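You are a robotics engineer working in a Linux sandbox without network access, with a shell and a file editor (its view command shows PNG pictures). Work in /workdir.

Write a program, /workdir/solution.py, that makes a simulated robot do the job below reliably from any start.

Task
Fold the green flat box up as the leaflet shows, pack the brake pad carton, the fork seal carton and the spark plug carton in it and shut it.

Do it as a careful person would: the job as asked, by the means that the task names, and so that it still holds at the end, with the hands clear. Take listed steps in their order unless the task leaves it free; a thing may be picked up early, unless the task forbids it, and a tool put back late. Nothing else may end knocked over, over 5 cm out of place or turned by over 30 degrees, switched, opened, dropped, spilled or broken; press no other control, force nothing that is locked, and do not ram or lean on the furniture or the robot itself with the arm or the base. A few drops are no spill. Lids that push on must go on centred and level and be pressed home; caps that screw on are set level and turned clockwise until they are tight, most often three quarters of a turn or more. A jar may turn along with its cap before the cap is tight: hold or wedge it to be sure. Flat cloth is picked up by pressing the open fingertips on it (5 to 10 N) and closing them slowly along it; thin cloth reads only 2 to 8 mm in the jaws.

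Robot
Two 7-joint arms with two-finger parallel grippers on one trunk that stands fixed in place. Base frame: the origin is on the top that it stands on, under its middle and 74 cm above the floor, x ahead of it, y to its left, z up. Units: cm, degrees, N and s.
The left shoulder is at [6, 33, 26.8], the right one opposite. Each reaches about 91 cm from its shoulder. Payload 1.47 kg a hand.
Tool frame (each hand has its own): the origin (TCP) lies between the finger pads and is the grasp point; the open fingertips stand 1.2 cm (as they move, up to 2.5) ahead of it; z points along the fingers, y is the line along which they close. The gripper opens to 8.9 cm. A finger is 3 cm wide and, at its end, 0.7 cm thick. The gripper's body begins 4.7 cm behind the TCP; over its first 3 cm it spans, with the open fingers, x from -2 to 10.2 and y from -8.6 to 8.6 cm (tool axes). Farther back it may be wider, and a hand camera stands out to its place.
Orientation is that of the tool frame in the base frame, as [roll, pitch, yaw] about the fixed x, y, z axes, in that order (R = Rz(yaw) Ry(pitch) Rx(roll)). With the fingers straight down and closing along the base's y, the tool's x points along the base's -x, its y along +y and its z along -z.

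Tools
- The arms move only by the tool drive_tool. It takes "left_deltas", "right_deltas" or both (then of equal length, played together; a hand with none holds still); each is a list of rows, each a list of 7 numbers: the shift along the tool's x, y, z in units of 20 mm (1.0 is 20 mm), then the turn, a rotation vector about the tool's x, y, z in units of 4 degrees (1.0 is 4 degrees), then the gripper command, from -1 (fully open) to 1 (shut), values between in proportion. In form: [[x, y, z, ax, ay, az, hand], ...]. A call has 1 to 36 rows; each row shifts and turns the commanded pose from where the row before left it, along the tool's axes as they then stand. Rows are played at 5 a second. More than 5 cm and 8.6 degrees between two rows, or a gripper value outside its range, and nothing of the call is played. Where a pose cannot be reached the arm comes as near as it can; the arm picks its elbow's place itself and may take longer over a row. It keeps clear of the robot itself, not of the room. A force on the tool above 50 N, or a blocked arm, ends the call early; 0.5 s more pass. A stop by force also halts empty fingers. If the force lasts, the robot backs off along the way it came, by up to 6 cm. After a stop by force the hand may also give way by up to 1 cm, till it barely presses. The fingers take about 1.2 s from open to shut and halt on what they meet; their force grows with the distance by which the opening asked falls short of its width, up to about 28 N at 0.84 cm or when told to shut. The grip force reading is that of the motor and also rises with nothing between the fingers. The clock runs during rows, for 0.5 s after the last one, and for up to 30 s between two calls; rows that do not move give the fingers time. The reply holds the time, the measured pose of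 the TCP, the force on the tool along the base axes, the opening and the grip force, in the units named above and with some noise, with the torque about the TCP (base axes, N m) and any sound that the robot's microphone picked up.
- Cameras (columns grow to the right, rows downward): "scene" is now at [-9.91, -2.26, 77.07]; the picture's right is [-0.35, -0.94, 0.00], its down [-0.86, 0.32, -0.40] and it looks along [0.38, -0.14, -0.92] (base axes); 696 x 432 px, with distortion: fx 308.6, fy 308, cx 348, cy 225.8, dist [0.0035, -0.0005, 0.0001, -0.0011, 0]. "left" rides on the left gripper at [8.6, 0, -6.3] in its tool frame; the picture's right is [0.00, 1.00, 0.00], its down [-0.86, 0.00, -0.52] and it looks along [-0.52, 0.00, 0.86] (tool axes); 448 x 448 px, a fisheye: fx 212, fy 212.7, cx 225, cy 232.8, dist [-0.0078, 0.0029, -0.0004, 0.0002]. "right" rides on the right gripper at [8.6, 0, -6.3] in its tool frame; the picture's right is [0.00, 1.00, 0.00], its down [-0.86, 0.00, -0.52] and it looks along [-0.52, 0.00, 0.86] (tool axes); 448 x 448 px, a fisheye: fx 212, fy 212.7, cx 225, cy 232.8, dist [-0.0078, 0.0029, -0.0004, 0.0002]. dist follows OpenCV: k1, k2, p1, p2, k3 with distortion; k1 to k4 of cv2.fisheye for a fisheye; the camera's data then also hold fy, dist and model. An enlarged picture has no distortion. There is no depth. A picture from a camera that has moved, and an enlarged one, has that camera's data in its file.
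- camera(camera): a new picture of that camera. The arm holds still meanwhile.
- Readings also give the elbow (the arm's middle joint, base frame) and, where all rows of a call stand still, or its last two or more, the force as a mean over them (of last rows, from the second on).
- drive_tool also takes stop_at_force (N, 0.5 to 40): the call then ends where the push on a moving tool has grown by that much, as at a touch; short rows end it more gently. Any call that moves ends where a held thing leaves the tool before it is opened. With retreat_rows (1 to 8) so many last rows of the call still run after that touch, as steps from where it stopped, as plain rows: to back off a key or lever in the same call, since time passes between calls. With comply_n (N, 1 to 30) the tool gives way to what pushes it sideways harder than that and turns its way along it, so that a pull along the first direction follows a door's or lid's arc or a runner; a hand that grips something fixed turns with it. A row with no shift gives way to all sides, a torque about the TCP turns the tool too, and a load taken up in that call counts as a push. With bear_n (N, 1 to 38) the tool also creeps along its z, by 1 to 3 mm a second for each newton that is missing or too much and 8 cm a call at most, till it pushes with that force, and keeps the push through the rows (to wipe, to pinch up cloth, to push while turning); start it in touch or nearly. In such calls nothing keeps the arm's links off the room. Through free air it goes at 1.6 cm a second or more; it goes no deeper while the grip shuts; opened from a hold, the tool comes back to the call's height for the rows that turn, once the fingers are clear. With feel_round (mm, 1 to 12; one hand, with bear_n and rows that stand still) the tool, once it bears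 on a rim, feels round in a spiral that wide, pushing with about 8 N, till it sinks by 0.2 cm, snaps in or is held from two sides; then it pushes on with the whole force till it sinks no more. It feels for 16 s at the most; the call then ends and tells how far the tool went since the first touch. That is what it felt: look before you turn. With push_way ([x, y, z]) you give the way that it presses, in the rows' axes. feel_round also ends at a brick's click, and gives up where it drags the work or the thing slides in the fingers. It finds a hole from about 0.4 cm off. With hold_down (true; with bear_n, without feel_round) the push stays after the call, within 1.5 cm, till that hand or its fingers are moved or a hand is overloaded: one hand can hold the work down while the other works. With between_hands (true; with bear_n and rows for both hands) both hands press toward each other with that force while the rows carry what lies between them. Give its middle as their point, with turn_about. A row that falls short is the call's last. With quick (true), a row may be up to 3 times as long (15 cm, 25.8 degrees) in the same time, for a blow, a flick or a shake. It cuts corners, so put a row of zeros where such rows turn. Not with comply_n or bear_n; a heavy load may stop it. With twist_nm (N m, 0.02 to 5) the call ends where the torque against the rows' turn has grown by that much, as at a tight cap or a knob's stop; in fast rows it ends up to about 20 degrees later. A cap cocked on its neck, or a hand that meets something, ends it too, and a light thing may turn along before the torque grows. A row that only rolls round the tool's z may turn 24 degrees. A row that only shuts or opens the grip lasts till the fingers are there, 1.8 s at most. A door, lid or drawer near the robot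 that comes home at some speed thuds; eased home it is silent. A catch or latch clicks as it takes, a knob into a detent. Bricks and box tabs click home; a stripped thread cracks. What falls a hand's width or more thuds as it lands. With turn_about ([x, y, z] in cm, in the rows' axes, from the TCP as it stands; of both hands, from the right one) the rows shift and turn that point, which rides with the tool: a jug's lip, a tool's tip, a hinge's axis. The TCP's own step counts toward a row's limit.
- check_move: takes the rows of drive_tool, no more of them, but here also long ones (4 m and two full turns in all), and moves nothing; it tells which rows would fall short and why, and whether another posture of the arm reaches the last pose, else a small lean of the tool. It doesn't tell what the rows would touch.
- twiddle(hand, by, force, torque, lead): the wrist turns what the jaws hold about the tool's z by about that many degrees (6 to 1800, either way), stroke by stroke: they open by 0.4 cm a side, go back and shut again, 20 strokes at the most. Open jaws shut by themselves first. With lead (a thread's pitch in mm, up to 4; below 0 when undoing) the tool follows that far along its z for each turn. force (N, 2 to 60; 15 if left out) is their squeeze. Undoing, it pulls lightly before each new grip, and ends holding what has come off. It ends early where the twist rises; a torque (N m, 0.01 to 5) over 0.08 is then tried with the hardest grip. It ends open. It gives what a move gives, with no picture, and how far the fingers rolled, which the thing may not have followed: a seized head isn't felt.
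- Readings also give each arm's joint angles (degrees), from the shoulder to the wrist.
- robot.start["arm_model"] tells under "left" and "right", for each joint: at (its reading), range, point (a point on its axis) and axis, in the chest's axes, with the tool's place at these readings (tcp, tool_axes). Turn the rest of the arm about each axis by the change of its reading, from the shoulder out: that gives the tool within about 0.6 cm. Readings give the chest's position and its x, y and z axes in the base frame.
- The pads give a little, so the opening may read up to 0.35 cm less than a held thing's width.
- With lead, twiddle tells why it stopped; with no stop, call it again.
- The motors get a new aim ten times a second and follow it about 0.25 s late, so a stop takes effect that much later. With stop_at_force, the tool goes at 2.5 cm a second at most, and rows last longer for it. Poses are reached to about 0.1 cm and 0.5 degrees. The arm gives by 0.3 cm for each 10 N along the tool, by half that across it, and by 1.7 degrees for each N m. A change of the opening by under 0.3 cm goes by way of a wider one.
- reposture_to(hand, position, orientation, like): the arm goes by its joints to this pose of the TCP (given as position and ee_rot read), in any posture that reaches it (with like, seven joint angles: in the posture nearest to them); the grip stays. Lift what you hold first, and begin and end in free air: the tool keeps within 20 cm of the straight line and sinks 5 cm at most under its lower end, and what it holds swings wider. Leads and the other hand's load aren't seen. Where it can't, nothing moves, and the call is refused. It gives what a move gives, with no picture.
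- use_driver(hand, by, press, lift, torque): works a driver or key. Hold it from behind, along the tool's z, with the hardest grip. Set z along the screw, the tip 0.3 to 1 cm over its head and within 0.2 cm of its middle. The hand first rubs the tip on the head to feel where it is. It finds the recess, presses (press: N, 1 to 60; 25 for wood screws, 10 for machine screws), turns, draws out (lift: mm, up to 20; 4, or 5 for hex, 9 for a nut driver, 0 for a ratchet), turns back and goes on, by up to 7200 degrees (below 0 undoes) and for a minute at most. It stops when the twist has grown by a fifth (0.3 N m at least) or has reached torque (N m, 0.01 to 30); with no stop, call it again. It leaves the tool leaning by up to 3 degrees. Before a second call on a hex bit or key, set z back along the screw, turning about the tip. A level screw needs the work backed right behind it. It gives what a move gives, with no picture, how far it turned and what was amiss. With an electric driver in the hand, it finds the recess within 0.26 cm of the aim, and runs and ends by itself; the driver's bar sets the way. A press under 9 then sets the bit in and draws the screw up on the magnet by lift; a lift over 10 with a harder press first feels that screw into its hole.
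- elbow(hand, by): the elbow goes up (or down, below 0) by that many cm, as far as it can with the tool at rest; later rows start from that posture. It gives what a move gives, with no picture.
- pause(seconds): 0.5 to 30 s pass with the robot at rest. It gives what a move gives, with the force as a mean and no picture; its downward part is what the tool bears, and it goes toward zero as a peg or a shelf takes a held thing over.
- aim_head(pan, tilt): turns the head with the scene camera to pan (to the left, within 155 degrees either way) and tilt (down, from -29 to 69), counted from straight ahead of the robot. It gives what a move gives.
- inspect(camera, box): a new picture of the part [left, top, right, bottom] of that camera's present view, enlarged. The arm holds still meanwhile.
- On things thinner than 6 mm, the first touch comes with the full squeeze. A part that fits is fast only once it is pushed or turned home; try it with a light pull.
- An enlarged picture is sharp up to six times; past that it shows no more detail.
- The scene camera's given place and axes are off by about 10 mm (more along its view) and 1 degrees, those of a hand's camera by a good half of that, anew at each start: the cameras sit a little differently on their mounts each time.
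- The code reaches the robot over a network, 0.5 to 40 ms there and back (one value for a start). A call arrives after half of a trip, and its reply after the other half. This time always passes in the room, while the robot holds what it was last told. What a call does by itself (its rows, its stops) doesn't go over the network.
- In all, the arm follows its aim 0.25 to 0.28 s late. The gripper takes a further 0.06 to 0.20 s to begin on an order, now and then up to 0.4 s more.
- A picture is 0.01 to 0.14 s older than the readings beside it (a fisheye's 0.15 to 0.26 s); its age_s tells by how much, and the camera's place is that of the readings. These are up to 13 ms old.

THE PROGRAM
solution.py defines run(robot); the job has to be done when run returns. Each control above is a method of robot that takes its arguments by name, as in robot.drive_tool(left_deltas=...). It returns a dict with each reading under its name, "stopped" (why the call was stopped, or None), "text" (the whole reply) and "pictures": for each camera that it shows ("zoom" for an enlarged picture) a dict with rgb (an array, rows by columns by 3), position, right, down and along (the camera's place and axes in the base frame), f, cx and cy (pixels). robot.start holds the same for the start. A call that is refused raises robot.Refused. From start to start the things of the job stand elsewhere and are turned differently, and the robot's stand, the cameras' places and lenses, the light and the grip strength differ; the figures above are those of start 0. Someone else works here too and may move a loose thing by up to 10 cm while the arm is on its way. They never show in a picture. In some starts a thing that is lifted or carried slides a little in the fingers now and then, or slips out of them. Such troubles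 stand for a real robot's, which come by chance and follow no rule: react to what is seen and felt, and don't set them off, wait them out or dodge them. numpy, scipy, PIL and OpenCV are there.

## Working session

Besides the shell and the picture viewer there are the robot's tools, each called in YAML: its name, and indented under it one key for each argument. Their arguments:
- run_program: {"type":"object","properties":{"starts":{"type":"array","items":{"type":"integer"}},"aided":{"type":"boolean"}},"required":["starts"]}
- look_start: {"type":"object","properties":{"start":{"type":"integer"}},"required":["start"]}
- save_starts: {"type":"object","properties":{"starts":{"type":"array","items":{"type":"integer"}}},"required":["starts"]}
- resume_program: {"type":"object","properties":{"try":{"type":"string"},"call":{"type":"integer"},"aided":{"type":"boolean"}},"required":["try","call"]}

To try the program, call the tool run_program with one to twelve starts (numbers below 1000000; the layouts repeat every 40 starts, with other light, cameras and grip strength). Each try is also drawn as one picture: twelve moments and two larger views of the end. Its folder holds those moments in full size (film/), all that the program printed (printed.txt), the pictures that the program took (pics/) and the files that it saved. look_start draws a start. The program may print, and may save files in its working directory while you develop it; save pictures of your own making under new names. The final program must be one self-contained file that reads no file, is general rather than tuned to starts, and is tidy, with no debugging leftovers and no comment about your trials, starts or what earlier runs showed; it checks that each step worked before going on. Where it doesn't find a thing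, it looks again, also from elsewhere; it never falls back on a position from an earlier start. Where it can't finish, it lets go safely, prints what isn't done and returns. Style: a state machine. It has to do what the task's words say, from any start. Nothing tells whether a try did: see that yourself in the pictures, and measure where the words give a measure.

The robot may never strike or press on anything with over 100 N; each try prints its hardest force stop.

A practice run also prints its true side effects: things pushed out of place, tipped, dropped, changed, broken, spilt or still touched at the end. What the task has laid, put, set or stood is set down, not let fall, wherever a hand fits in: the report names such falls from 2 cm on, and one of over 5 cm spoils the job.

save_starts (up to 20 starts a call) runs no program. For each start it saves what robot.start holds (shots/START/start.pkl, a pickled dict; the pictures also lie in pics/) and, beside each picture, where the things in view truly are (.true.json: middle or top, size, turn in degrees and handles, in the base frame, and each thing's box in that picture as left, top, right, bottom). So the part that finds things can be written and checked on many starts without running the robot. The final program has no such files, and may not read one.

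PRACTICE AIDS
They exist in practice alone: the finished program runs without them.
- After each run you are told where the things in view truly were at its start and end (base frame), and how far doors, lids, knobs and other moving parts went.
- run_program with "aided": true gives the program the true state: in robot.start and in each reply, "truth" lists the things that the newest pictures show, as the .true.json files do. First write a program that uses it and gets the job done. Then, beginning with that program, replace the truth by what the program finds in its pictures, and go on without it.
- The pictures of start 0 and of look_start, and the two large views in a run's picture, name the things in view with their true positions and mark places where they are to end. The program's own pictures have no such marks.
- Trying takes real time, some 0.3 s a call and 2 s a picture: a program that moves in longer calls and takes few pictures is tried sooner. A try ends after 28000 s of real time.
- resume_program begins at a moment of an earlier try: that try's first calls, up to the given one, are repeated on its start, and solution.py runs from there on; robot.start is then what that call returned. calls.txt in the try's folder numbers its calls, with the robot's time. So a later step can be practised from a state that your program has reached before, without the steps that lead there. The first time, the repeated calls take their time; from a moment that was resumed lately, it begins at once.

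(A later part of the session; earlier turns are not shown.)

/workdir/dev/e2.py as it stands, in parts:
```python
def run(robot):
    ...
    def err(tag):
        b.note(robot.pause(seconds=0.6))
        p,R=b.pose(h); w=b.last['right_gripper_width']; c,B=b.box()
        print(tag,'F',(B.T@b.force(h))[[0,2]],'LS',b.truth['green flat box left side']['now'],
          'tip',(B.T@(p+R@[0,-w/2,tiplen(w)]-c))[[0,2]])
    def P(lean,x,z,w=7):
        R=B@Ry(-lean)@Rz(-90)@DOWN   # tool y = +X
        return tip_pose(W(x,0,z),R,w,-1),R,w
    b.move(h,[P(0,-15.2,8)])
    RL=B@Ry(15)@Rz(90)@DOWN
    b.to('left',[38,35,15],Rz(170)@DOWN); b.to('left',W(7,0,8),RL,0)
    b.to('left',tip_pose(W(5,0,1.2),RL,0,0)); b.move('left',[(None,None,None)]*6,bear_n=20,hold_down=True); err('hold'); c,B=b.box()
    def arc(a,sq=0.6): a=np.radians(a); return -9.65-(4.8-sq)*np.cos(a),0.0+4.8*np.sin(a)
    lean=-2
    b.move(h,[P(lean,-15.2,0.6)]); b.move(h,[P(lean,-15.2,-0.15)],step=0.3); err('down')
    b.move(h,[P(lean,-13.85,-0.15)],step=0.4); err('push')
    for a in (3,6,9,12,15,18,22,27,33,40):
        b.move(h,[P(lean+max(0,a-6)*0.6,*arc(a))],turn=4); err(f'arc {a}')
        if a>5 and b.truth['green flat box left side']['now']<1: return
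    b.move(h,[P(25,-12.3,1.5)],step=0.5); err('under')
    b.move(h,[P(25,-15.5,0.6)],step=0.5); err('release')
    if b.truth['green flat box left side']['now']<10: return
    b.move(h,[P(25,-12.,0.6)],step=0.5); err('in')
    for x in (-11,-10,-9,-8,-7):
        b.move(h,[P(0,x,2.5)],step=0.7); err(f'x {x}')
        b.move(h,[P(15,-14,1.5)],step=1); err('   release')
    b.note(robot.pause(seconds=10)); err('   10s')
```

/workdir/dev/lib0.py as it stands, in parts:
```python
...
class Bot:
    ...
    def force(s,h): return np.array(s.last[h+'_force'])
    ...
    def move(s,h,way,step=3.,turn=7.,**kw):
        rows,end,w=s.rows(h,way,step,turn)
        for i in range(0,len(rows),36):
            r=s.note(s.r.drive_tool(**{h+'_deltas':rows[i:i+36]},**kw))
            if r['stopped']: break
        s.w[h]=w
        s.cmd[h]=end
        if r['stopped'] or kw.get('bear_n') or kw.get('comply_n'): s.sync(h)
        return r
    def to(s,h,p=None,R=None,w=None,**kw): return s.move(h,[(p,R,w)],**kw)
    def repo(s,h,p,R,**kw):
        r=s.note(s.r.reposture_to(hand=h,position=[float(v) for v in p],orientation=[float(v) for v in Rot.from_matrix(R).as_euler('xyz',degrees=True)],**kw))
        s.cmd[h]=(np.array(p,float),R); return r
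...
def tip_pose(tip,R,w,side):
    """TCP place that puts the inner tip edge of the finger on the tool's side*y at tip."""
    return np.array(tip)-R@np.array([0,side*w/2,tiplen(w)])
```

```bash
cd /workdir; sed -i 's/lean=-2$/lean=3.2/; s/P(0,x,2.5)/P(0,x,2.5,8.9)/' dev/e2.py; cat dev/lib0.py dev/e2.py > solution.py
```

```text
(no output)
```

run_program:
  starts: [31]
  aided: true

```text
start 31: the program ran to its end; ended at 33 s after 26 calls; force stops 0; side effects: order box is still touched; picture: runs/017_start31/film.png
truly, at the start (base frame, cm): green flat box middle [30.4, 18.9, 0.2], turned 92.0 degrees; brake pad carton middle [18.0, -13.8, 1.1], turned 179.0 degrees; green flat box inside top [30.2, 18.9, 0.3], turned 92.0 degrees; fork seal carton middle [0.4, -9.8, 1.0], turned -66.0 degrees; spark plug carton middle [31.1, -3.7, 1.2], turned 71.0 degrees; green flat box front wall middle [41.0, 19.3, 0.2], turned to -0.0 degrees (shut 90.0, open 0.0); green flat box right front ear middle [40.6, 31.4, 0.2], turned to -0.0 degrees (shut 90.0, open 0.0); green flat box wall top middle [43.7, 19.4, 0.2], turned to -0.0 degrees (shut 90.0, open 0.0); green flat box left front ear middle [41.6, 7.3, 0.2], turned to -0.0 degrees (shut 90.0, open 0.0); green flat box inner wall middle [46.4, 19.5, 0.2], turned to -0.0 degrees (shut 90.0, open 0.0); green flat box right side middle [29.9, 30.9, 0.2], turned to 0.0 degrees (shut 90.0, open 0.0); green flat box left side middle [30.9, 6.8, 0.2], turned to 0.0 degrees (shut 90.0, open 0.0); green flat box back wall middle [19.8, 18.4, 0.2], turned to -0.0 degrees (shut 90.0, open 0.0); green flat box right back ear middle [19.4, 30.5, 0.2], turned to 0.0 degrees (shut 90.0, open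 0.0); green flat box left back ear middle [20.4, 6.4, 0.2], turned to 0.0 degrees (shut 90.0, open 0.0); green flat box lid middle [9.8, 18.0, 0.2], turned to 0.0 degrees (shut 90.0, open 0.0)
truly, at the end (base frame, cm): green flat box middle [30.7, 18.8, 0.2], turned 92.0 degrees; brake pad carton middle [18.0, -13.8, 1.1], turned 179.0 degrees; green flat box inside top [30.5, 18.8, 0.3], turned 92.0 degrees; fork seal carton middle [0.4, -9.8, 1.0], turned -66.0 degrees; spark plug carton middle [31.1, -3.7, 1.2], turned 71.0 degrees; green flat box left side middle [31.1, 6.8, 0.2], turned to 0.0 degrees (shut 90.0, open 0.0); green flat box right side middle [30.2, 30.9, 0.2], turned to 0.1 degrees (shut 90.0, open 0.0); green flat box left back ear middle [20.6, 6.4, 0.2], turned to 0.1 degrees (shut 90.0, open 0.0); green flat box left front ear middle [41.9, 7.2, 0.2], turned to -0.0 degrees (shut 90.0, open 0.0); green flat box back wall middle [20.1, 18.4, 0.2], turned to 0.1 degrees (shut 90.0, open 0.0); green flat box front wall middle [41.2, 19.2, 0.2], turned to 0.0 degrees (shut 90.0, open 0.0); green flat box right back ear middle [19.7, 30.4, 0.2], turned to 0.1 degrees (shut 90.0, open 0.0); green flat box right front ear middle [40.9, 31.3, 0.2], turned to 0.0 degrees (shut 90.0, open 0.0); green flat box wall top middle [44.0, 19.3, 0.2], turned to -0.0 degrees (shut 90.0, open 0.0); green flat box inner wall middle [46.6, 19.5, 0.2], turned to -0.0 degrees (shut 90.0, open 0.0); green flat box left lid wing middle [10.2, 7.0, 0.2], turned to -0.0 degrees (shut 90.0, open 0.0)
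truly, parts that move: green flat box front wall turns from 90 (shut) to 0 (open) degrees: -0 at the start, -0 to -0 on the way, 0 at the end; green flat box right front ear turns from 90 (shut) to 0 (open) degrees: -0 at the start, -0 to -0 on the way, 0 at the end; green flat box wall top turns from 90 (shut) to 0 (open) degrees: -0 at the start, -0 to -0 on the way, -0 at the end; green flat box left front ear turns from 90 (shut) to 0 (open) degrees: -0 at the start, -0 to -0 on the way, -0 at the end; green flat box inner wall turns from 90 (shut) to 0 (open) degrees: -0 at the start, -0 to -0 on the way, -0 at the end; green flat box right side turns from 90 (shut) to 0 (open) degrees: 0 at the start, 0 to 0.1 on the way, 0.1 at the end; green flat box left side turns from 90 (shut) to 0 (open) degrees: 0 at the start, 0 to 11.5 on the way, 0 at the end; green flat box back wall turns from 90 (shut) to 0 (open) degrees: -0 at the start, -0 to 0.1 on the way, 0.1 at the end
hold F [ 0.52 -0.3 ] LS 0.1 tip [-14.96   8.05]
down F [0.06 2.2 ] LS 0.1 tip [-15.09   0.03]
push F [-10.18   5.4 ] LS -0.0 tip [-14.44   0.03]
arc 3 F [-6.96  0.5 ] LS 0.2 tip [-14.41   0.05]
arc 6 F [-8.75 -1.3 ] LS 2.6 tip [-14.38   0.22]
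arc 9 F [-9.06 -0.4 ] LS 5.8 tip [-14.35   0.53]
arc 12 F [-9.01 -1.4 ] LS 8.0 tip [-14.32   0.7 ]
arc 15 F [-6.83 -1.8 ] LS 11.5 tip [-14.23   1.06]
arc 18 F [0.82 0.6 ] LS 0.0 tip [-13.59   1.59]
```

```bash
cd /workdir; python3 - <<'E'
s=open('dev/e2.py').read()
s=s.replace("bear_n=20","bear_n=32").replace("sq=0.6","sq=1.4").replace("-13.85,-0.15","-13.05,-0.15").replace("(3,6,9,12,15,18,22,27,33,40)","(6,12,17,22,27,33,40,48)")
s=s.replace("lean+max(0,a-6)*0.6","lean").replace("-9.65-(4.8-sq)*np.cos(a),0.0+4.8*np.sin(a)","-9.65-4.8*np.cos(a)+sq*np.cos(a)**3,0.0+4.6*np.sin(a)")
s=s.replace("""'LS',b.truth['green flat box left side']['now'],""","""'LS',b.truth['green flat box left side']['now'],'Fp',round(-(B.T@b.force(h))[[0,2]]@[np.sin(a:=np.radians(b.truth['green flat box left side']['now'])),np.cos(a)],1),""")
s=s.replace("P(25,-12.3,1.5)","P(15,-11.5,2)")
open('dev/e2.py','w').write(s)
E
cat dev/lib0.py dev/e2.py > solution.py
```

```text
(no output)
```

run_program:
  starts: [31]
  aided: true

```text
start 31: the program ran to its end; ended at 24 s after 16 calls; force stops 1, the hardest at 62 N; side effects: none; picture: runs/018_start31/film.png
truly, at the start (base frame, cm): green flat box middle [30.4, 18.9, 0.2], turned 92.0 degrees; brake pad carton middle [18.0, -13.8, 1.1], turned 179.0 degrees; green flat box inside top [30.2, 18.9, 0.3], turned 92.0 degrees; fork seal carton middle [0.4, -9.8, 1.0], turned -66.0 degrees; spark plug carton middle [31.1, -3.7, 1.2], turned 71.0 degrees; green flat box front wall middle [41.0, 19.3, 0.2], turned to -0.0 degrees (shut 90.0, open 0.0); green flat box right front ear middle [40.6, 31.4, 0.2], turned to -0.0 degrees (shut 90.0, open 0.0); green flat box wall top middle [43.7, 19.4, 0.2],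 turned to -0.0 degrees (shut 90.0, open 0.0); green flat box left front ear middle [41.6, 7.3, 0.2], turned to -0.0 degrees (shut 90.0, open 0.0); green flat box inner wall middle [46.4, 19.5, 0.2], turned to -0.0 degrees (shut 90.0, open 0.0); green flat box right side middle [29.9, 30.9, 0.2], turned to 0.0 degrees (shut 90.0, open 0.0); green flat box left side middle [30.9, 6.8, 0.2], turned to 0.0 degrees (shut 90.0, open 0.0); green flat box back wall middle [19.8, 18.4, 0.2], turned to -0.0 degrees (shut 90.0, open 0.0); green flat box right back ear middle [19.4, 30.5, 0.2], turned to 0.0 degrees (shut 90.0, open 0.0); green flat box left back ear middle [20.4, 6.4, 0.2], turned to 0.0 degrees (shut 90.0, open 0.0); green flat box lid middle [9.8, 18.0, 0.2], turned to 0.0 degrees (shut 90.0, open 0.0)
truly, at the end (base frame, cm): green flat box middle [30.4, 20.3, 0.2], turned 93.0 degrees; brake pad carton middle [18.0, -13.8, 1.1], turned 179.0 degrees; green flat box inside top [30.2, 20.3, 0.3], turned 93.0 degrees; fork seal carton middle [0.4, -9.8, 1.0], turned -66.0 degrees; spark plug carton middle [31.1, -3.7, 1.2], turned 71.0 degrees; green flat box left side middle [31.1, 8.2, 0.2], turned to -0.0 degrees (shut 90.0, open 0.0); green flat box right side middle [29.7, 32.3, 0.2], turned to 0.1 degrees (shut 90.0, open 0.0); green flat box left back ear middle [20.6, 7.7, 0.2], turned to 0.1 degrees (shut 90.0, open 0.0); green flat box left front ear middle [41.8, 8.9, 0.2], turned to 0.0 degrees (shut 90.0, open 0.0); green flat box front wall middle [41.0, 20.9, 0.2], turned to 0.0 degrees (shut 90.0, open 0.0); green flat box back wall middle [19.9, 19.7, 0.2], turned to -0.0 degrees (shut 90.0, open 0.0); green flat box right front ear middle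 [40.4, 32.9, 0.2], turned to 0.0 degrees (shut 90.0, open 0.0); green flat box right back ear middle [19.2, 31.7, 0.2], turned to 0.2 degrees (shut 90.0, open 0.0); green flat box wall top middle [43.7, 21.1, 0.2], turned to -0.0 degrees (shut 90.0, open 0.0); green flat box inner wall middle [46.4, 21.2, 0.2], turned to -0.0 degrees (shut 90.0, open 0.0); green flat box left lid wing middle [10.2, 8.0, 0.2], turned to 0.0 degrees (shut 90.0, open 0.0)
truly, parts that move: green flat box front wall turns from 90 (shut) to 0 (open) degrees: -0 at the start, -0 to -0 on the way, 0 at the end; green flat box right front ear turns from 90 (shut) to 0 (open) degrees: -0 at the start, -0 to -0 on the way, 0 at the end; green flat box wall top turns from 90 (shut) to 0 (open) degrees: -0 at the start, -0 to -0 on the way, -0 at the end; green flat box left front ear turns from 90 (shut) to 0 (open) degrees: -0 at the start, -0 to -0 on the way, 0 at the end; green flat box inner wall turns from 90 (shut) to 0 (open) degrees: -0 at the start, -0 to -0 on the way, -0 at the end; green flat box right side turns from 90 (shut) to 0 (open) degrees: 0 at the start, 0 to 0.1 on the way, 0.1 at the end; green flat box left side turns from 90 (shut) to 0 (open) degrees: 0 at the start, 0 to 0.1 on the way, -0 at the end; green flat box back wall turns from 90 (shut) to 0 (open) degrees: -0 at the start, -0 to -0 on the way, -0 at the end
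hold F [-0.01  0.  ] LS 0.1 Fp 0.0 tip [-14.82   7.98]
down F [-0.05  3.8 ] LS 0.1 Fp -3.8 tip [-14.96   0.03]
push F [-3.5  3.6] LS -0.0 Fp -3.6 tip [-14.4    0.04]
arc 6 F [0.83 0.3 ] LS -0.0 Fp -0.3 tip [-14.49   0.51]
```

```bash
cd /workdir; python3 - <<'E'
s=open('dev/e2.py').read()
s=s.replace("b.move('left',[(None,None,None)]*6,bear_n=32,hold_down=True)","b.to('left',tip_pose(W(5,0,0),RL,0,0),step=0.3,stop_at_force=4); b.move('left',[(None,None,None)]*4,bear_n=15); b.move('left',[(None,None,None)]*4,bear_n=30,hold_down=True)")
s=s.replace("'LS',b.truth","b.force('left')[2],'LS',b.truth")
open('dev/e2.py','w').write(s)
E
cat dev/lib0.py dev/e2.py > solution.py
```

```text
(no output)
```

run_program:
  starts: [31]
  aided: true

```text
start 31: the program ran to its end; ended at 28 s after 18 calls; force stops 0; side effects: order box is still touched; order box left side is still touched; picture: runs/019_start31/film.png
truly, at the start (base frame, cm): green flat box middle [30.4, 18.9, 0.2], turned 92.0 degrees; brake pad carton middle [18.0, -13.8, 1.1], turned 179.0 degrees; green flat box inside top [30.2, 18.9, 0.3], turned 92.0 degrees; fork seal carton middle [0.4, -9.8, 1.0], turned -66.0 degrees; spark plug carton middle [31.1, -3.7, 1.2], turned 71.0 degrees; green flat box front wall middle [41.0, 19.3, 0.2], turned to -0.0 degrees (shut 90.0, open 0.0); green flat box right front ear middle [40.6, 31.4, 0.2], turned to -0.0 degrees (shut 90.0, open 0.0); green flat box wall top middle [43.7, 19.4, 0.2], turned to -0.0 degrees (shut 90.0, open 0.0); green flat box left front ear middle [41.6, 7.3, 0.2], turned to -0.0 degrees (shut 90.0, open 0.0); green flat box inner wall middle [46.4, 19.5, 0.2], turned to -0.0 degrees (shut 90.0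, open 0.0); green flat box right side middle [29.9, 30.9, 0.2], turned to 0.0 degrees (shut 90.0, open 0.0); green flat box left side middle [30.9, 6.8, 0.2], turned to 0.0 degrees (shut 90.0, open 0.0); green flat box back wall middle [19.8, 18.4, 0.2], turned to -0.0 degrees (shut 90.0, open 0.0); green flat box right back ear middle [19.4, 30.5, 0.2], turned to 0.0 degrees (shut 90.0, open 0.0); green flat box left back ear middle [20.4, 6.4, 0.2], turned to 0.0 degrees (shut 90.0, open 0.0); green flat box lid middle [9.8, 18.0, 0.2], turned to 0.0 degrees (shut 90.0, open 0.0)
truly, at the end (base frame, cm): green flat box middle [30.7, 19.0, 0.2], turned 92.0 degrees; brake pad carton middle [18.0, -13.8, 1.1], turned 179.0 degrees; green flat box inside top [30.5, 19.0, 0.3], turned 92.0 degrees; fork seal carton middle [0.4, -9.8, 1.0], turned -66.0 degrees; spark plug carton middle [31.1, -3.7, 1.2], turned 71.0 degrees; green flat box left side middle [31.2, 7.0, 0.2], turned to 0.1 degrees (shut 90.0, open 0.0); green flat box right side middle [30.3, 31.1, 0.2], turned to 0.1 degrees (shut 90.0, open 0.0); green flat box left back ear middle [20.7, 6.6, 0.2], turned to 0.1 degrees (shut 90.0, open 0.0); green flat box left front ear middle [41.9, 7.4, 0.2], turned to -0.0 degrees (shut 90.0, open 0.0); green flat box front wall middle [41.3, 19.4, 0.2], turned to 0.0 degrees (shut 90.0, open 0.0); green flat box back wall middle [20.1, 18.6, 0.2], turned to 0.1 degrees (shut 90.0, open 0.0); green flat box right back ear middle [19.7, 30.7, 0.2], turned to 0.1 degrees (shut 90.0, open 0.0); green flat box right front ear middle [41.0, 31.5, 0.2], turned to 0.1 degrees (shut 90.0, open 0.0); green flat box wall top middle [44.0, 19.5, 0.2], turned to -0.0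 degrees (shut 90.0, open 0.0); green flat box inner wall middle [46.7, 19.6, 0.2], turned to -0.0 degrees (shut 90.0, open 0.0); green flat box left lid wing middle [10.2, 7.2, 0.2], turned to 0.0 degrees (shut 90.0, open 0.0)
truly, parts that move: green flat box front wall turns from 90 (shut) to 0 (open) degrees: -0 at the start, -0 to -0 on the way, 0 at the end; green flat box right front ear turns from 90 (shut) to 0 (open) degrees: -0 at the start, -0 to 0.1 on the way, 0.1 at the end; green flat box wall top turns from 90 (shut) to 0 (open) degrees: -0 at the start, -0 to -0 on the way, -0 at the end; green flat box left front ear turns from 90 (shut) to 0 (open) degrees: -0 at the start, -0 to -0 on the way, -0 at the end; green flat box inner wall turns from 90 (shut) to 0 (open) degrees: -0 at the start, -0 to -0 on the way, -0 at the end; green flat box right side turns from 90 (shut) to 0 (open) degrees: 0 at the start, 0 to 0.1 on the way, 0.1 at the end; green flat box left side turns from 90 (shut) to 0 (open) degrees: 0 at the start, 0 to 0.5 on the way, 0.1 at the end; green flat box back wall turns from 90 (shut) to 0 (open) degrees: -0 at the start, -0 to 0.1 on the way, 0.1 at the end
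hold F [ 0.39 -0.9 ] 30.2 LS 0.0 Fp 0.9 tip [-14.97   8.05]
down F [0.2 2.3] 32.3 LS 0.0 Fp -2.3 tip [-15.05   0.03]
push F [-20.54   9.7 ] 31.6 LS 0.1 Fp -9.7 tip [-14.45   0.03]
arc 6 F [-0.97  0.  ] 30.7 LS 0.1 Fp 0.0 tip [-14.4    0.07]
```

```bash
cd /workdir; python3 - <<'E'
s=open('dev/lib0.py').read()
s=s.replace("            if r['stopped']: break\n","            if r['stopped']:\n                if 'as was asked' not in r['stopped']: print('  STOP',r['stopped'][:200])\n                break\n")
open('dev/lib0.py','w').write(s)
s=open('dev/e2.py').read()
s=s.replace("-13.05,-0.15","-13.3,-0.05").replace("sq=1.4","sq=1.15").replace("(6,12,17","(3,6,12,17")
open('dev/e2.py','w').write(s)
E
cat dev/lib0.py dev/e2.py > solution.py; cat runs/019_start31/calls.txt | tail -4
```

```text
15 24.6 s drive_tool
16 25.7 s pause
17 27.0 s drive_tool
18 28.1 s pause
```

run_program:
  starts: [31]
  aided: true

```text
start 31: the program ran to its end; ended at 32 s after 24 calls; force stops 1, the hardest at 52 N; side effects: order box is still touched; picture: runs/020_start31/film.png
truly, at the start (base frame, cm): green flat box middle [30.4, 18.9, 0.2], turned 92.0 degrees; brake pad carton middle [18.0, -13.8, 1.1], turned 179.0 degrees; green flat box inside top [30.2, 18.9, 0.3], turned 92.0 degrees; fork seal carton middle [0.4, -9.8, 1.0], turned -66.0 degrees; spark plug carton middle [31.1, -3.7, 1.2], turned 71.0 degrees; green flat box front wall middle [41.0, 19.3, 0.2], turned to -0.0 degrees (shut 90.0, open 0.0); green flat box right front ear middle [40.6, 31.4, 0.2], turned to -0.0 degrees (shut 90.0, open 0.0); green flat box wall top middle [43.7, 19.4, 0.2], turned to -0.0 degrees (shut 90.0, open 0.0); green flat box left front ear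 middle [41.6, 7.3, 0.2], turned to -0.0 degrees (shut 90.0, open 0.0); green flat box inner wall middle [46.4, 19.5, 0.2], turned to -0.0 degrees (shut 90.0, open 0.0); green flat box right side middle [29.9, 30.9, 0.2], turned to 0.0 degrees (shut 90.0, open 0.0); green flat box left side middle [30.9, 6.8, 0.2], turned to 0.0 degrees (shut 90.0, open 0.0); green flat box back wall middle [19.8, 18.4, 0.2], turned to -0.0 degrees (shut 90.0, open 0.0); green flat box right back ear middle [19.4, 30.5, 0.2], turned to 0.0 degrees (shut 90.0, open 0.0); green flat box left back ear middle [20.4, 6.4, 0.2], turned to 0.0 degrees (shut 90.0, open 0.0); green flat box lid middle [9.8, 18.0, 0.2], turned to 0.0 degrees (shut 90.0, open 0.0)
truly, at the end (base frame, cm): green flat box middle [30.7, 19.6, 0.2], turned 92.0 degrees; brake pad carton middle [18.0, -13.8, 1.1], turned 179.0 degrees; green flat box inside top [30.5, 19.6, 0.3], turned 92.0 degrees; fork seal carton middle [0.4, -9.8, 1.0], turned -66.0 degrees; spark plug carton middle [31.1, -3.7, 1.2], turned 71.0 degrees; green flat box left side middle [31.1, 7.6, 0.2], turned to 0.0 degrees (shut 90.0, open 0.0); green flat box right side middle [30.2, 31.7, 0.2], turned to 0.7 degrees (shut 90.0, open 0.0); green flat box left back ear middle [20.6, 7.2, 0.2], turned to 0.1 degrees (shut 90.0, open 0.0); green flat box left front ear middle [41.8, 8.0, 0.2], turned to 0.0 degrees (shut 90.0, open 0.0); green flat box back wall middle [20.1, 19.3, 0.2], turned to 0.1 degrees (shut 90.0, open 0.0); green flat box front wall middle [41.2, 20.0, 0.2], turned to 0.1 degrees (shut 90.0, open 0.0); green flat box right back ear middle [19.7, 31.3, 0.2], turned to 0.1 degrees (shut 90.0, open 0.0); green flat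 box right front ear middle [41.0, 32.1, 0.2], turned to 0.0 degrees (shut 90.0, open 0.0); green flat box wall top middle [44.0, 20.1, 0.2], turned to 0.0 degrees (shut 90.0, open 0.0); green flat box inner wall middle [46.7, 20.2, 0.2], turned to 0.0 degrees (shut 90.0, open 0.0); green flat box left lid wing middle [10.2, 7.8, 0.2], turned to 0.0 degrees (shut 90.0, open 0.0)
truly, parts that move: green flat box front wall turns from 90 (shut) to 0 (open) degrees: -0 at the start, -0 to 0.1 on the way, 0.1 at the end; green flat box right front ear turns from 90 (shut) to 0 (open) degrees: -0 at the start, -0 to -0 on the way, 0 at the end; green flat box wall top turns from 90 (shut) to 0 (open) degrees: -0 at the start, -0 to -0 on the way, 0 at the end; green flat box left front ear turns from 90 (shut) to 0 (open) degrees: -0 at the start, -0 to -0 on the way, 0 at the end; green flat box inner wall turns from 90 (shut) to 0 (open) degrees: -0 at the start, -0 to -0 on the way, 0 at the end; green flat box right side turns from 90 (shut) to 0 (open) degrees: 0 at the start, 0 to 0.7 on the way, 0.7 at the end; green flat box left side turns from 90 (shut) to 0 (open) degrees: 0 at the start, 0 to 6.8 on the way, 0 at the end; green flat box back wall turns from 90 (shut) to 0 (open) degrees: -0 at the start, -0 to 0.1 on the way, 0.1 at the end
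  STOP stopped in row 3 (left hand): the force on the tool passed its limit at 52 N (the readings are from after the stop); the commanded pose is now the measured one
hold F [ 0.49 -0.2 ] 6.0 LS 0.0 Fp 0.2 tip [-14.78   8.  ]
down F [0.58 3.1 ] 5.5 LS 0.0 Fp -3.1 tip [-15.01   0.01]
push F [-7.39  2.4 ] 5.5 LS 0.1 Fp -2.4 tip [-14.41   0.03]
arc 3 F [-5.99 -0.1 ] 4.7 LS 0.9 Fp 0.2 tip [-14.43   0.09]
arc 6 F [-5.58 -1.4 ] 5.5 LS 3.7 Fp 1.8 tip [-14.43   0.34]
arc 12 F [-5.3 -1.1] 6.3 LS 6.8 Fp 1.7 tip [-14.39   0.73]
arc 17 F [-0.1 -0.3] 5.0 LS 0.0 Fp 0.3 tip [-13.83   1.45]
```

```bash
cd /workdir; python3 - <<'E'
s=open('dev/lib0.py').read()
s=s.replace("    def repo(s","""    def press(s,h,F,d=(0,0,-1),first=0.15,limit=3.):
        d=np.array(d,float); k=45.; gone=0; f=-s.force(h)@d
        for i in range(12):
            if abs(F-f)<max(1.5,0.12*F) or gone>limit: break
            st=float(np.clip((F-f)/k,-0.5,0.5 if f>2 else first))
            s.move(h,[(s.cmd[h][0]+st*d,None,None),(None,None,None)]); gone+=st
            g=-s.force(h)@d
            if f>2 and (g-f)/st>0: k=float(np.clip((g-f)/st*1.1,12,120))
            f=g
        return f
    def repo(s""")
open('dev/lib0.py','w').write(s)
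s=open('dev/e2.py').read()
s=s.replace("b.move('left',[(None,None,None)]*4,bear_n=15); b.move('left',[(None,None,None)]*4,bear_n=30,hold_down=True)","b.press('left',30)")
open('dev/e2.py','w').write(s)
E
cat dev/lib0.py dev/e2.py > solution.py
```

```text
(no output)
```

run_program:
  starts: [31]
  aided: true

```text
start 31: the program ran to its end; ended at 30 s after 21 calls; force stops 0; side effects: order box is still touched; picture: runs/021_start31/film.png
truly, at the start (base frame, cm): green flat box middle [30.4, 18.9, 0.2], turned 92.0 degrees; brake pad carton middle [18.0, -13.8, 1.1], turned 179.0 degrees; green flat box inside top [30.2, 18.9, 0.3], turned 92.0 degrees; fork seal carton middle [0.4, -9.8, 1.0], turned -66.0 degrees; spark plug carton middle [31.1, -3.7, 1.2], turned 71.0 degrees; green flat box front wall middle [41.0, 19.3, 0.2], turned to -0.0 degrees (shut 90.0, open 0.0); green flat box right front ear middle [40.6, 31.4, 0.2], turned to -0.0 degrees (shut 90.0, open 0.0); green flat box wall top middle [43.7, 19.4, 0.2], turned to -0.0 degrees (shut 90.0, open 0.0); green flat box left front ear middle [41.6, 7.3, 0.2], turned to -0.0 degrees (shut 90.0, open 0.0); green flat box inner wall middle [46.4, 19.5, 0.2], turned to -0.0 degrees (shut 90.0, open 0.0); green flat box right side middle [29.9, 30.9, 0.2], turned to 0.0 degrees (shut 90.0, open 0.0); green flat box left side middle [30.9, 6.8, 0.2], turned to 0.0 degrees (shut 90.0, open 0.0); green flat box back wall middle [19.8, 18.4, 0.2], turned to -0.0 degrees (shut 90.0, open 0.0); green flat box right back ear middle [19.4, 30.5, 0.2], turned to 0.0 degrees (shut 90.0, open 0.0); green flat box left back ear middle [20.4, 6.4, 0.2], turned to 0.0 degrees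 (shut 90.0, open 0.0); green flat box lid middle [9.8, 18.0, 0.2], turned to 0.0 degrees (shut 90.0, open 0.0)
truly, at the end (base frame, cm): green flat box middle [30.6, 19.2, 0.2], turned 92.0 degrees; brake pad carton middle [18.0, -13.8, 1.1], turned 179.0 degrees; green flat box inside top [30.4, 19.2, 0.3], turned 92.0 degrees; fork seal carton middle [0.4, -9.8, 1.0], turned -66.0 degrees; spark plug carton middle [31.1, -3.7, 1.2], turned 71.0 degrees; green flat box left side middle [31.0, 7.1, 0.2], turned to 0.8 degrees (shut 90.0, open 0.0); green flat box right side middle [30.1, 31.3, 0.2], turned to 0.1 degrees (shut 90.0, open 0.0); green flat box left back ear middle [20.5, 6.8, 0.2], turned to 0.1 degrees (shut 90.0, open 0.0); green flat box left front ear middle [41.8, 7.6, 0.2], turned to 0.0 degrees (shut 90.0, open 0.0); green flat box front wall middle [41.1, 19.6, 0.2], turned to 0.0 degrees (shut 90.0, open 0.0); green flat box back wall middle [20.0, 18.8, 0.2], turned to 0.0 degrees (shut 90.0, open 0.0); green flat box right back ear middle [19.6, 30.8, 0.2], turned to 0.1 degrees (shut 90.0, open 0.0); green flat box right front ear middle [40.8, 31.7, 0.2], turned to 0.0 degrees (shut 90.0, open 0.0); green flat box wall top middle [43.9, 19.7, 0.2], turned to -0.0 degrees (shut 90.0, open 0.0); green flat box inner wall middle [46.6, 19.8, 0.2], turned to -0.0 degrees (shut 90.0, open 0.0); green flat box left lid wing middle [10.1, 7.3, 0.2], turned to -0.0 degrees (shut 90.0, open 0.0)
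truly, parts that move: green flat box front wall turns from 90 (shut) to 0 (open) degrees: -0 at the start, -0 to -0 on the way, 0 at the end; green flat box right front ear turns from 90 (shut) to 0 (open) degrees: -0 at the start, -0 to -0 on the way, 0 at the end; green flat box wall top turns from 90 (shut) to 0 (open) degrees: -0 at the start, -0 to -0 on the way, -0 at the end; green flat box left front ear turns from 90 (shut) to 0 (open) degrees: -0 at the start, -0 to -0 on the way, 0 at the end; green flat box inner wall turns from 90 (shut) to 0 (open) degrees: -0 at the start, -0 to -0 on the way, -0 at the end; green flat box right side turns from 90 (shut) to 0 (open) degrees: 0 at the start, 0 to 0.1 on the way, 0.1 at the end; green flat box left side turns from 90 (shut) to 0 (open) degrees: 0 at the start, 0 to 0.8 on the way, 0.8 at the end; green flat box back wall turns from 90 (shut) to 0 (open) degrees: -0 at the start, -0 to 0.1 on the way, 0 at the end
hold F [-0.19 -0.9 ] 31.9 LS 0.0 Fp 0.9 tip [-15.05   8.06]
down F [-1.86  5.1 ] 30.5 LS 0.0 Fp -5.1 tip [-14.87   0.01]
push F [-19.59   8.5 ] 31.5 LS 0.0 Fp -8.5 tip [-14.41   0.02]
arc 3 F [-15.9   2. ] 31.6 LS 0.2 Fp -1.9 tip [-14.41   0.05]
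  STOP stopped in row 1 (right hand): the held thing left the tool; the commanded pose is now the measured one
arc 6 F [-0.54 -0.7 ] 5.5 LS 0.8 Fp 0.7 tip [-14.51   0.11]
```

```bash
cd /workdir; ls; ls dev runs view | head -120; cat dev/lib0.py; cat dev/e2.py
```

```text
dev
pics
runs
shots
solution.py
start0
view
dev:
cam.py
e1.py
e2.py
lib0.py
mont.py
truth.py

runs:
003_start0
004_start0
005_start0
006_start8
007_start8
008_start8
009_start8
010_start8
011_start8
012_start8
013_start31
014_start31
015_start31
016_start31
017_start31
018_start31
019_start31
020_start31
021_start31

view:
m.png
m2.png
m3.png
import numpy as np, time
from scipy.spatial.transform import Rotation as Rot
np.set_printoptions(precision=2, suppress=True, linewidth=200)
def Rz(a): return Rot.from_euler('z',a,degrees=True).as_matrix()
def Rx(a): return Rot.from_euler('x',a,degrees=True).as_matrix()
def Ry(a): return Rot.from_euler('y',a,degrees=True).as_matrix()
DOWN=np.diag([-1.,1,-1])
def grip(w): return float(np.clip(1-2*w/8.9,-1,1))
class Bot:
    def __init__(s,robot):
        s.r=robot; s.last=robot.start; s.truth={}; s.note(robot.start)
        s.log=print
        s.cmd={h:s.pose(h) for h in('left','right')}
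        s.w={h:(s.last[h+'_gripper_width'] if s.last[h+'_gripper_width']>0.7 else 0.) for h in('left','right')}
    def note(s,r):
        if 'left_position' in r: s.last=r
        for t in r.get('truth') or []: s.truth[t['name']]=t
        return r
    def pose(s,h): return np.array(s.last[h+'_position'],float), Rot.from_euler('xyz',s.last[h+'_ee_rot'],degrees=True).as_matrix()
    def force(s,h): return np.array(s.last[h+'_force'])
    def sync(s,h): s.cmd[h]=s.pose(h)
    def rows(s,h,way,step,turn):
        p,R=s.cmd[h]; w=s.w[h]; out=[]
        for q,Q,w2 in way:
            q=p if q is None else np.array(q,float); Q=R if Q is None else Q; w2=w if w2 is None else w2
            rv=Rot.from_matrix(R.T@Q).as_rotvec()
            n=max(1,int(np.ceil(max(np.linalg.norm(q-p)/step,np.degrees(np.linalg.norm(rv))/turn,abs(w2-w)/1.4)-1e-6)))
            Ri=R
            for i in range(n):
                out.append([*(Ri.T@(q-p)/n/2),*(np.degrees(rv)/n/4),grip(w+(w2-w)*(i+1)/n)])
                Ri=Ri@Rot.from_rotvec(rv/n).as_matrix()
            p,R,w=q,Q,w2
        return [[float(v) for v in r] for r in out],(p,R),w
    def move(s,h,way,step=3.,turn=7.,**kw):
        rows,end,w=s.rows(h,way,step,turn)
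        for i in range(0,len(rows),36):
            r=s.note(s.r.drive_tool(**{h+'_deltas':rows[i:i+36]},**kw))
            if r['stopped']:
                if 'as was asked' not in r['stopped']: print('  STOP',r['stopped'][:200])
                break
        s.w[h]=w
        s.cmd[h]=end
        if r['stopped'] or kw.get('bear_n') or kw.get('comply_n'): s.sync(h)
        return r
    def to(s,h,p=None,R=None,w=None,**kw): return s.move(h,[(p,R,w)],**kw)
    def press(s,h,F,d=(0,0,-1),first=0.15,limit=3.):
        d=np.array(d,float); k=45.; gone=0; f=-s.force(h)@d
        for i in range(12):
            if abs(F-f)<max(1.5,0.12*F) or gone>limit: break
            st=float(np.clip((F-f)/k,-0.5,0.5 if f>2 else first))
            s.move(h,[(s.cmd[h][0]+st*d,None,None),(None,None,None)]); gone+=st
            g=-s.force(h)@d
            if f>2 and (g-f)/st>0: k=float(np.clip((g-f)/st*1.1,12,120))
            f=g
        return f
    def repo(s,h,p,R,**kw):
        r=s.note(s.r.reposture_to(hand=h,position=[float(v) for v in p],orientation=[float(v) for v in Rot.from_matrix(R).as_euler('xyz',degrees=True)],**kw))
        s.cmd[h]=(np.array(p,float),R); return r
    def cam(s,c): return s.note(s.r.camera(camera=c))
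    def box(s):
        t=s.truth['green flat box']; c=np.array(t['centre']); c[2]=0
        return c,Rz(t['yaw'])
    def angles(s):
        b=s.truth['green flat box']
        ab=lambda n:''.join(w[0] for w in n[15:].split()).upper()
        return f"box {b['centre']} yaw {b['yaw']} tilt {b['tilt']} "+' '.join(f"{ab(n)}={t['now']:.0f}" for n,t in sorted(s.truth.items()) if 'now' in t and abs(t['now'])>0.5)
    def show(s,h,tag=''):
        c,B=s.box(); p,R=s.pose(h)
        print(tag,f"t{s.last['clock']}",'p',B.T@(p-c),'F',B.T@s.force(h),'w',s.last[h+'_gripper_width'],s.last[h+'_finger_force'],(s.last['stopped'] or '')[:70], s.last.get('sound') or '','|',s.angles())

TIPW=[0,1,3,5,7,8.9]; TIPL=[2.43,2.5,2.5,2.29,1.88,1.21]
def tiplen(w): return -2.98+np.sqrt(30.25-(w/2-0.9)**2)
CT=np.column_stack([[0,1,0],[-0.856,0,-0.517],[-0.517,0,0.856]])
def cam_pose(cpos, look, down_hint):
    cpos=np.array(cpos,float)
    look=np.array(look,float)-cpos; look/=np.linalg.norm(look)
    right=np.cross(down_hint,look); right/=np.linalg.norm(right)
    C=np.column_stack([right,np.cross(look,right),look])
    R=Rot.from_matrix(C@np.linalg.inv(CT)).as_matrix()
    return cpos-R@np.array([8.6,0,-6.3]), R
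def tip_pose(tip,R,w,side):
    """TCP place that puts the inner tip edge of the finger on the tool's side*y at tip."""
    return np.array(tip)-R@np.array([0,side*w/2,tiplen(w)])
def run(robot):
    b=Bot(robot); h='right'; c,B=b.box()
    W=lambda x,y,z: c+B@np.array([x,y,z])
    b.to('left',[42,45,25],Rz(90)@DOWN)
    p,R=cam_pose(W(-10,-2,38),W(-8,-2,0),B@[0,-1,0])
    b.to(h,p,R); r=b.cam(h)
    def err(tag):
        b.note(robot.pause(seconds=0.6))
        p,R=b.pose(h); w=b.last['right_gripper_width']; c,B=b.box()
        print(tag,'F',(B.T@b.force(h))[[0,2]],b.force('left')[2],'LS',b.truth['green flat box left side']['now'],'Fp',round(-(B.T@b.force(h))[[0,2]]@[np.sin(a:=np.radians(b.truth['green flat box left side']['now'])),np.cos(a)],1),
          'tip',(B.T@(p+R@[0,-w/2,tiplen(w)]-c))[[0,2]])
    def P(lean,x,z,w=7):
        R=B@Ry(-lean)@Rz(-90)@DOWN   # tool y = +X
        return tip_pose(W(x,0,z),R,w,-1),R,w
    b.move(h,[P(0,-15.2,8)])
    RL=B@Ry(15)@Rz(90)@DOWN
    b.to('left',[38,35,15],Rz(170)@DOWN); b.to('left',W(7,0,8),RL,0)
    b.to('left',tip_pose(W(5,0,1.2),RL,0,0)); b.to('left',tip_pose(W(5,0,0),RL,0,0),step=0.3,stop_at_force=4); b.press('left',30); err('hold'); c,B=b.box()
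    def arc(a,sq=1.15): a=np.radians(a); return -9.65-4.8*np.cos(a)+sq*np.cos(a)**3,0.0+4.6*np.sin(a)
    lean=3.2
    b.move(h,[P(lean,-15.2,0.6)]); b.move(h,[P(lean,-15.2,-0.15)],step=0.3); err('down')
    b.move(h,[P(lean,-13.3,-0.05)],step=0.4); err('push')
    for a in (3,6,12,17,22,27,33,40,48):
        b.move(h,[P(lean,*arc(a))],turn=4); err(f'arc {a}')
        if a>5 and b.truth['green flat box left side']['now']<1: return
    b.move(h,[P(15,-11.5,2)],step=0.5); err('under')
    b.move(h,[P(25,-15.5,0.6)],step=0.5); err('release')
    if b.truth['green flat box left side']['now']<10: return
    b.move(h,[P(25,-12.,0.6)],step=0.5); err('in')
    for x in (-11,-10,-9,-8,-7):
        b.move(h,[P(0,x,2.5,8.9)],step=0.7); err(f'x {x}')
        b.move(h,[P(15,-14,1.5)],step=1); err('   release')
    b.note(robot.pause(seconds=10)); err('   10s')
```

```bash
cd /workdir; cat dev/truth.py dev/cam.py dev/mont.py; tail -60 runs/021_start31/printed.txt; ls runs/021_start31 runs/021_start31/film
```

```text
import json,pickle,numpy as np
def things(i):
    T={}
    for c in ['scene','left','right']:
        for t in json.load(open(f'/workdir/shots/{i}/pics/000_{c}.true.json'))['things']: T[t['name']]=t
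    return T
def start(i): return pickle.load(open(f'/workdir/shots/{i}/start.pkl','rb'))
def Rz(a):
    a=np.radians(a); c,s=np.cos(a),np.sin(a); return np.array([[c,-s,0],[s,c,0],[0,0,1]])
import numpy as np, cv2, json
from PIL import Image
def load(path):
    p=json.load(open(path[:-4]+'.json')); p['rgb']=np.array(Image.open(path).convert('RGB')); return p
def project(p,P):
    P=np.asarray(P,float)-np.array(p['position'])
    x=P@np.array(p['right']); y=P@np.array(p['down']); z=P@np.array(p['along'])
    f=p['f']; fy=p.get('fy',f)
    if p.get('model')=='fisheye':
        r=np.hypot(x,y); th=np.arctan2(r,z); k=p['dist']
        td=th*(1+k[0]*th**2+k[1]*th**4+k[2]*th**6+k[3]*th**8); s=td/np.maximum(r,1e-9)
        u,v=x*s,y*s; ok=th<1.1
    else:
        ok=z>1; z=np.maximum(z,1e-3); u,v=x/z,y/z
        if 'dist' in p:
            k1,k2,p1,p2,k3=p['dist']; r2=u*u+v*v; ok&=r2<3; g=1+k1*r2+k2*r2**2+k3*r2**3
            u,v=u*g+2*p1*u*v+p2*(r2+2*u*u), v*g+p1*(r2+2*v*v)+2*p2*u*v
    return np.stack([p['cx']+f*u,p['cy']+fy*v],-1),ok
def ortho(p,c,yaw,xr,yr,res,z=0.):
    xs=np.arange(xr[0],xr[1],res); ys=np.arange(yr[1],yr[0],-res)
    X,Y=np.meshgrid(xs,ys); a=np.radians(yaw)
    P=np.stack([c[0]+X*np.cos(a)-Y*np.sin(a),c[1]+X*np.sin(a)+Y*np.cos(a),X*0+z],-1)
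    uv,ok=project(p,P); uv[~ok]=-10
    return cv2.remap(p['rgb'],uv[...,0].astype('f4'),uv[...,1].astype('f4'),cv2.INTER_CUBIC)
import sys
from PIL import Image, ImageDraw
def mont(files, out, cols=3, size=None, labels=None):
    ims=[Image.open(f).convert('RGB') if isinstance(f,str) else f for f in files]
    if size: ims=[i.resize(size, Image.LANCZOS) for i in ims]
    w=max(i.width for i in ims); h=max(i.height for i in ims)
    rows=(len(ims)+cols-1)//cols
    M=Image.new('RGB',(w*cols,h*rows))
    for k,i in enumerate(ims):
        M.paste(i,((k%cols)*w,(k//cols)*h))
        if labels: ImageDraw.Draw(M).text(((k%cols)*w+3,(k//cols)*h+3),str(labels[k]),fill=(255,255,0))
    M.save(out)
if __name__=='__main__':
    mont(sys.argv[3:],sys.argv[1],int(sys.argv[2]),labels=[f.split('/')[-1] for f in sys.argv[3:]])
hold F [-0.19 -0.9 ] 31.9 LS 0.0 Fp 0.9 tip [-15.05   8.06]
down F [-1.86  5.1 ] 30.5 LS 0.0 Fp -5.1 tip [-14.87   0.01]
push F [-19.59   8.5 ] 31.5 LS 0.0 Fp -8.5 tip [-14.41   0.02]
arc 3 F [-15.9   2. ] 31.6 LS 0.2 Fp -1.9 tip [-14.41   0.05]
  STOP stopped in row 1 (right hand): the held thing left the tool; the commanded pose is now the measured one
arc 6 F [-0.54 -0.7 ] 5.5 LS 0.8 Fp 0.7 tip [-14.51   0.11]
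runs/021_start31:
calls.txt
film
film.png
pics
printed.txt
solution.py

runs/021_start31/film:
00_0s.png
01_7s.png
02_7s.png
03_13s.png
04_13s.png
05_18s.png
06_18s.png
07_24s.png
08_24s.png
09_30s.png
10_30s.png
11_30s.png
```

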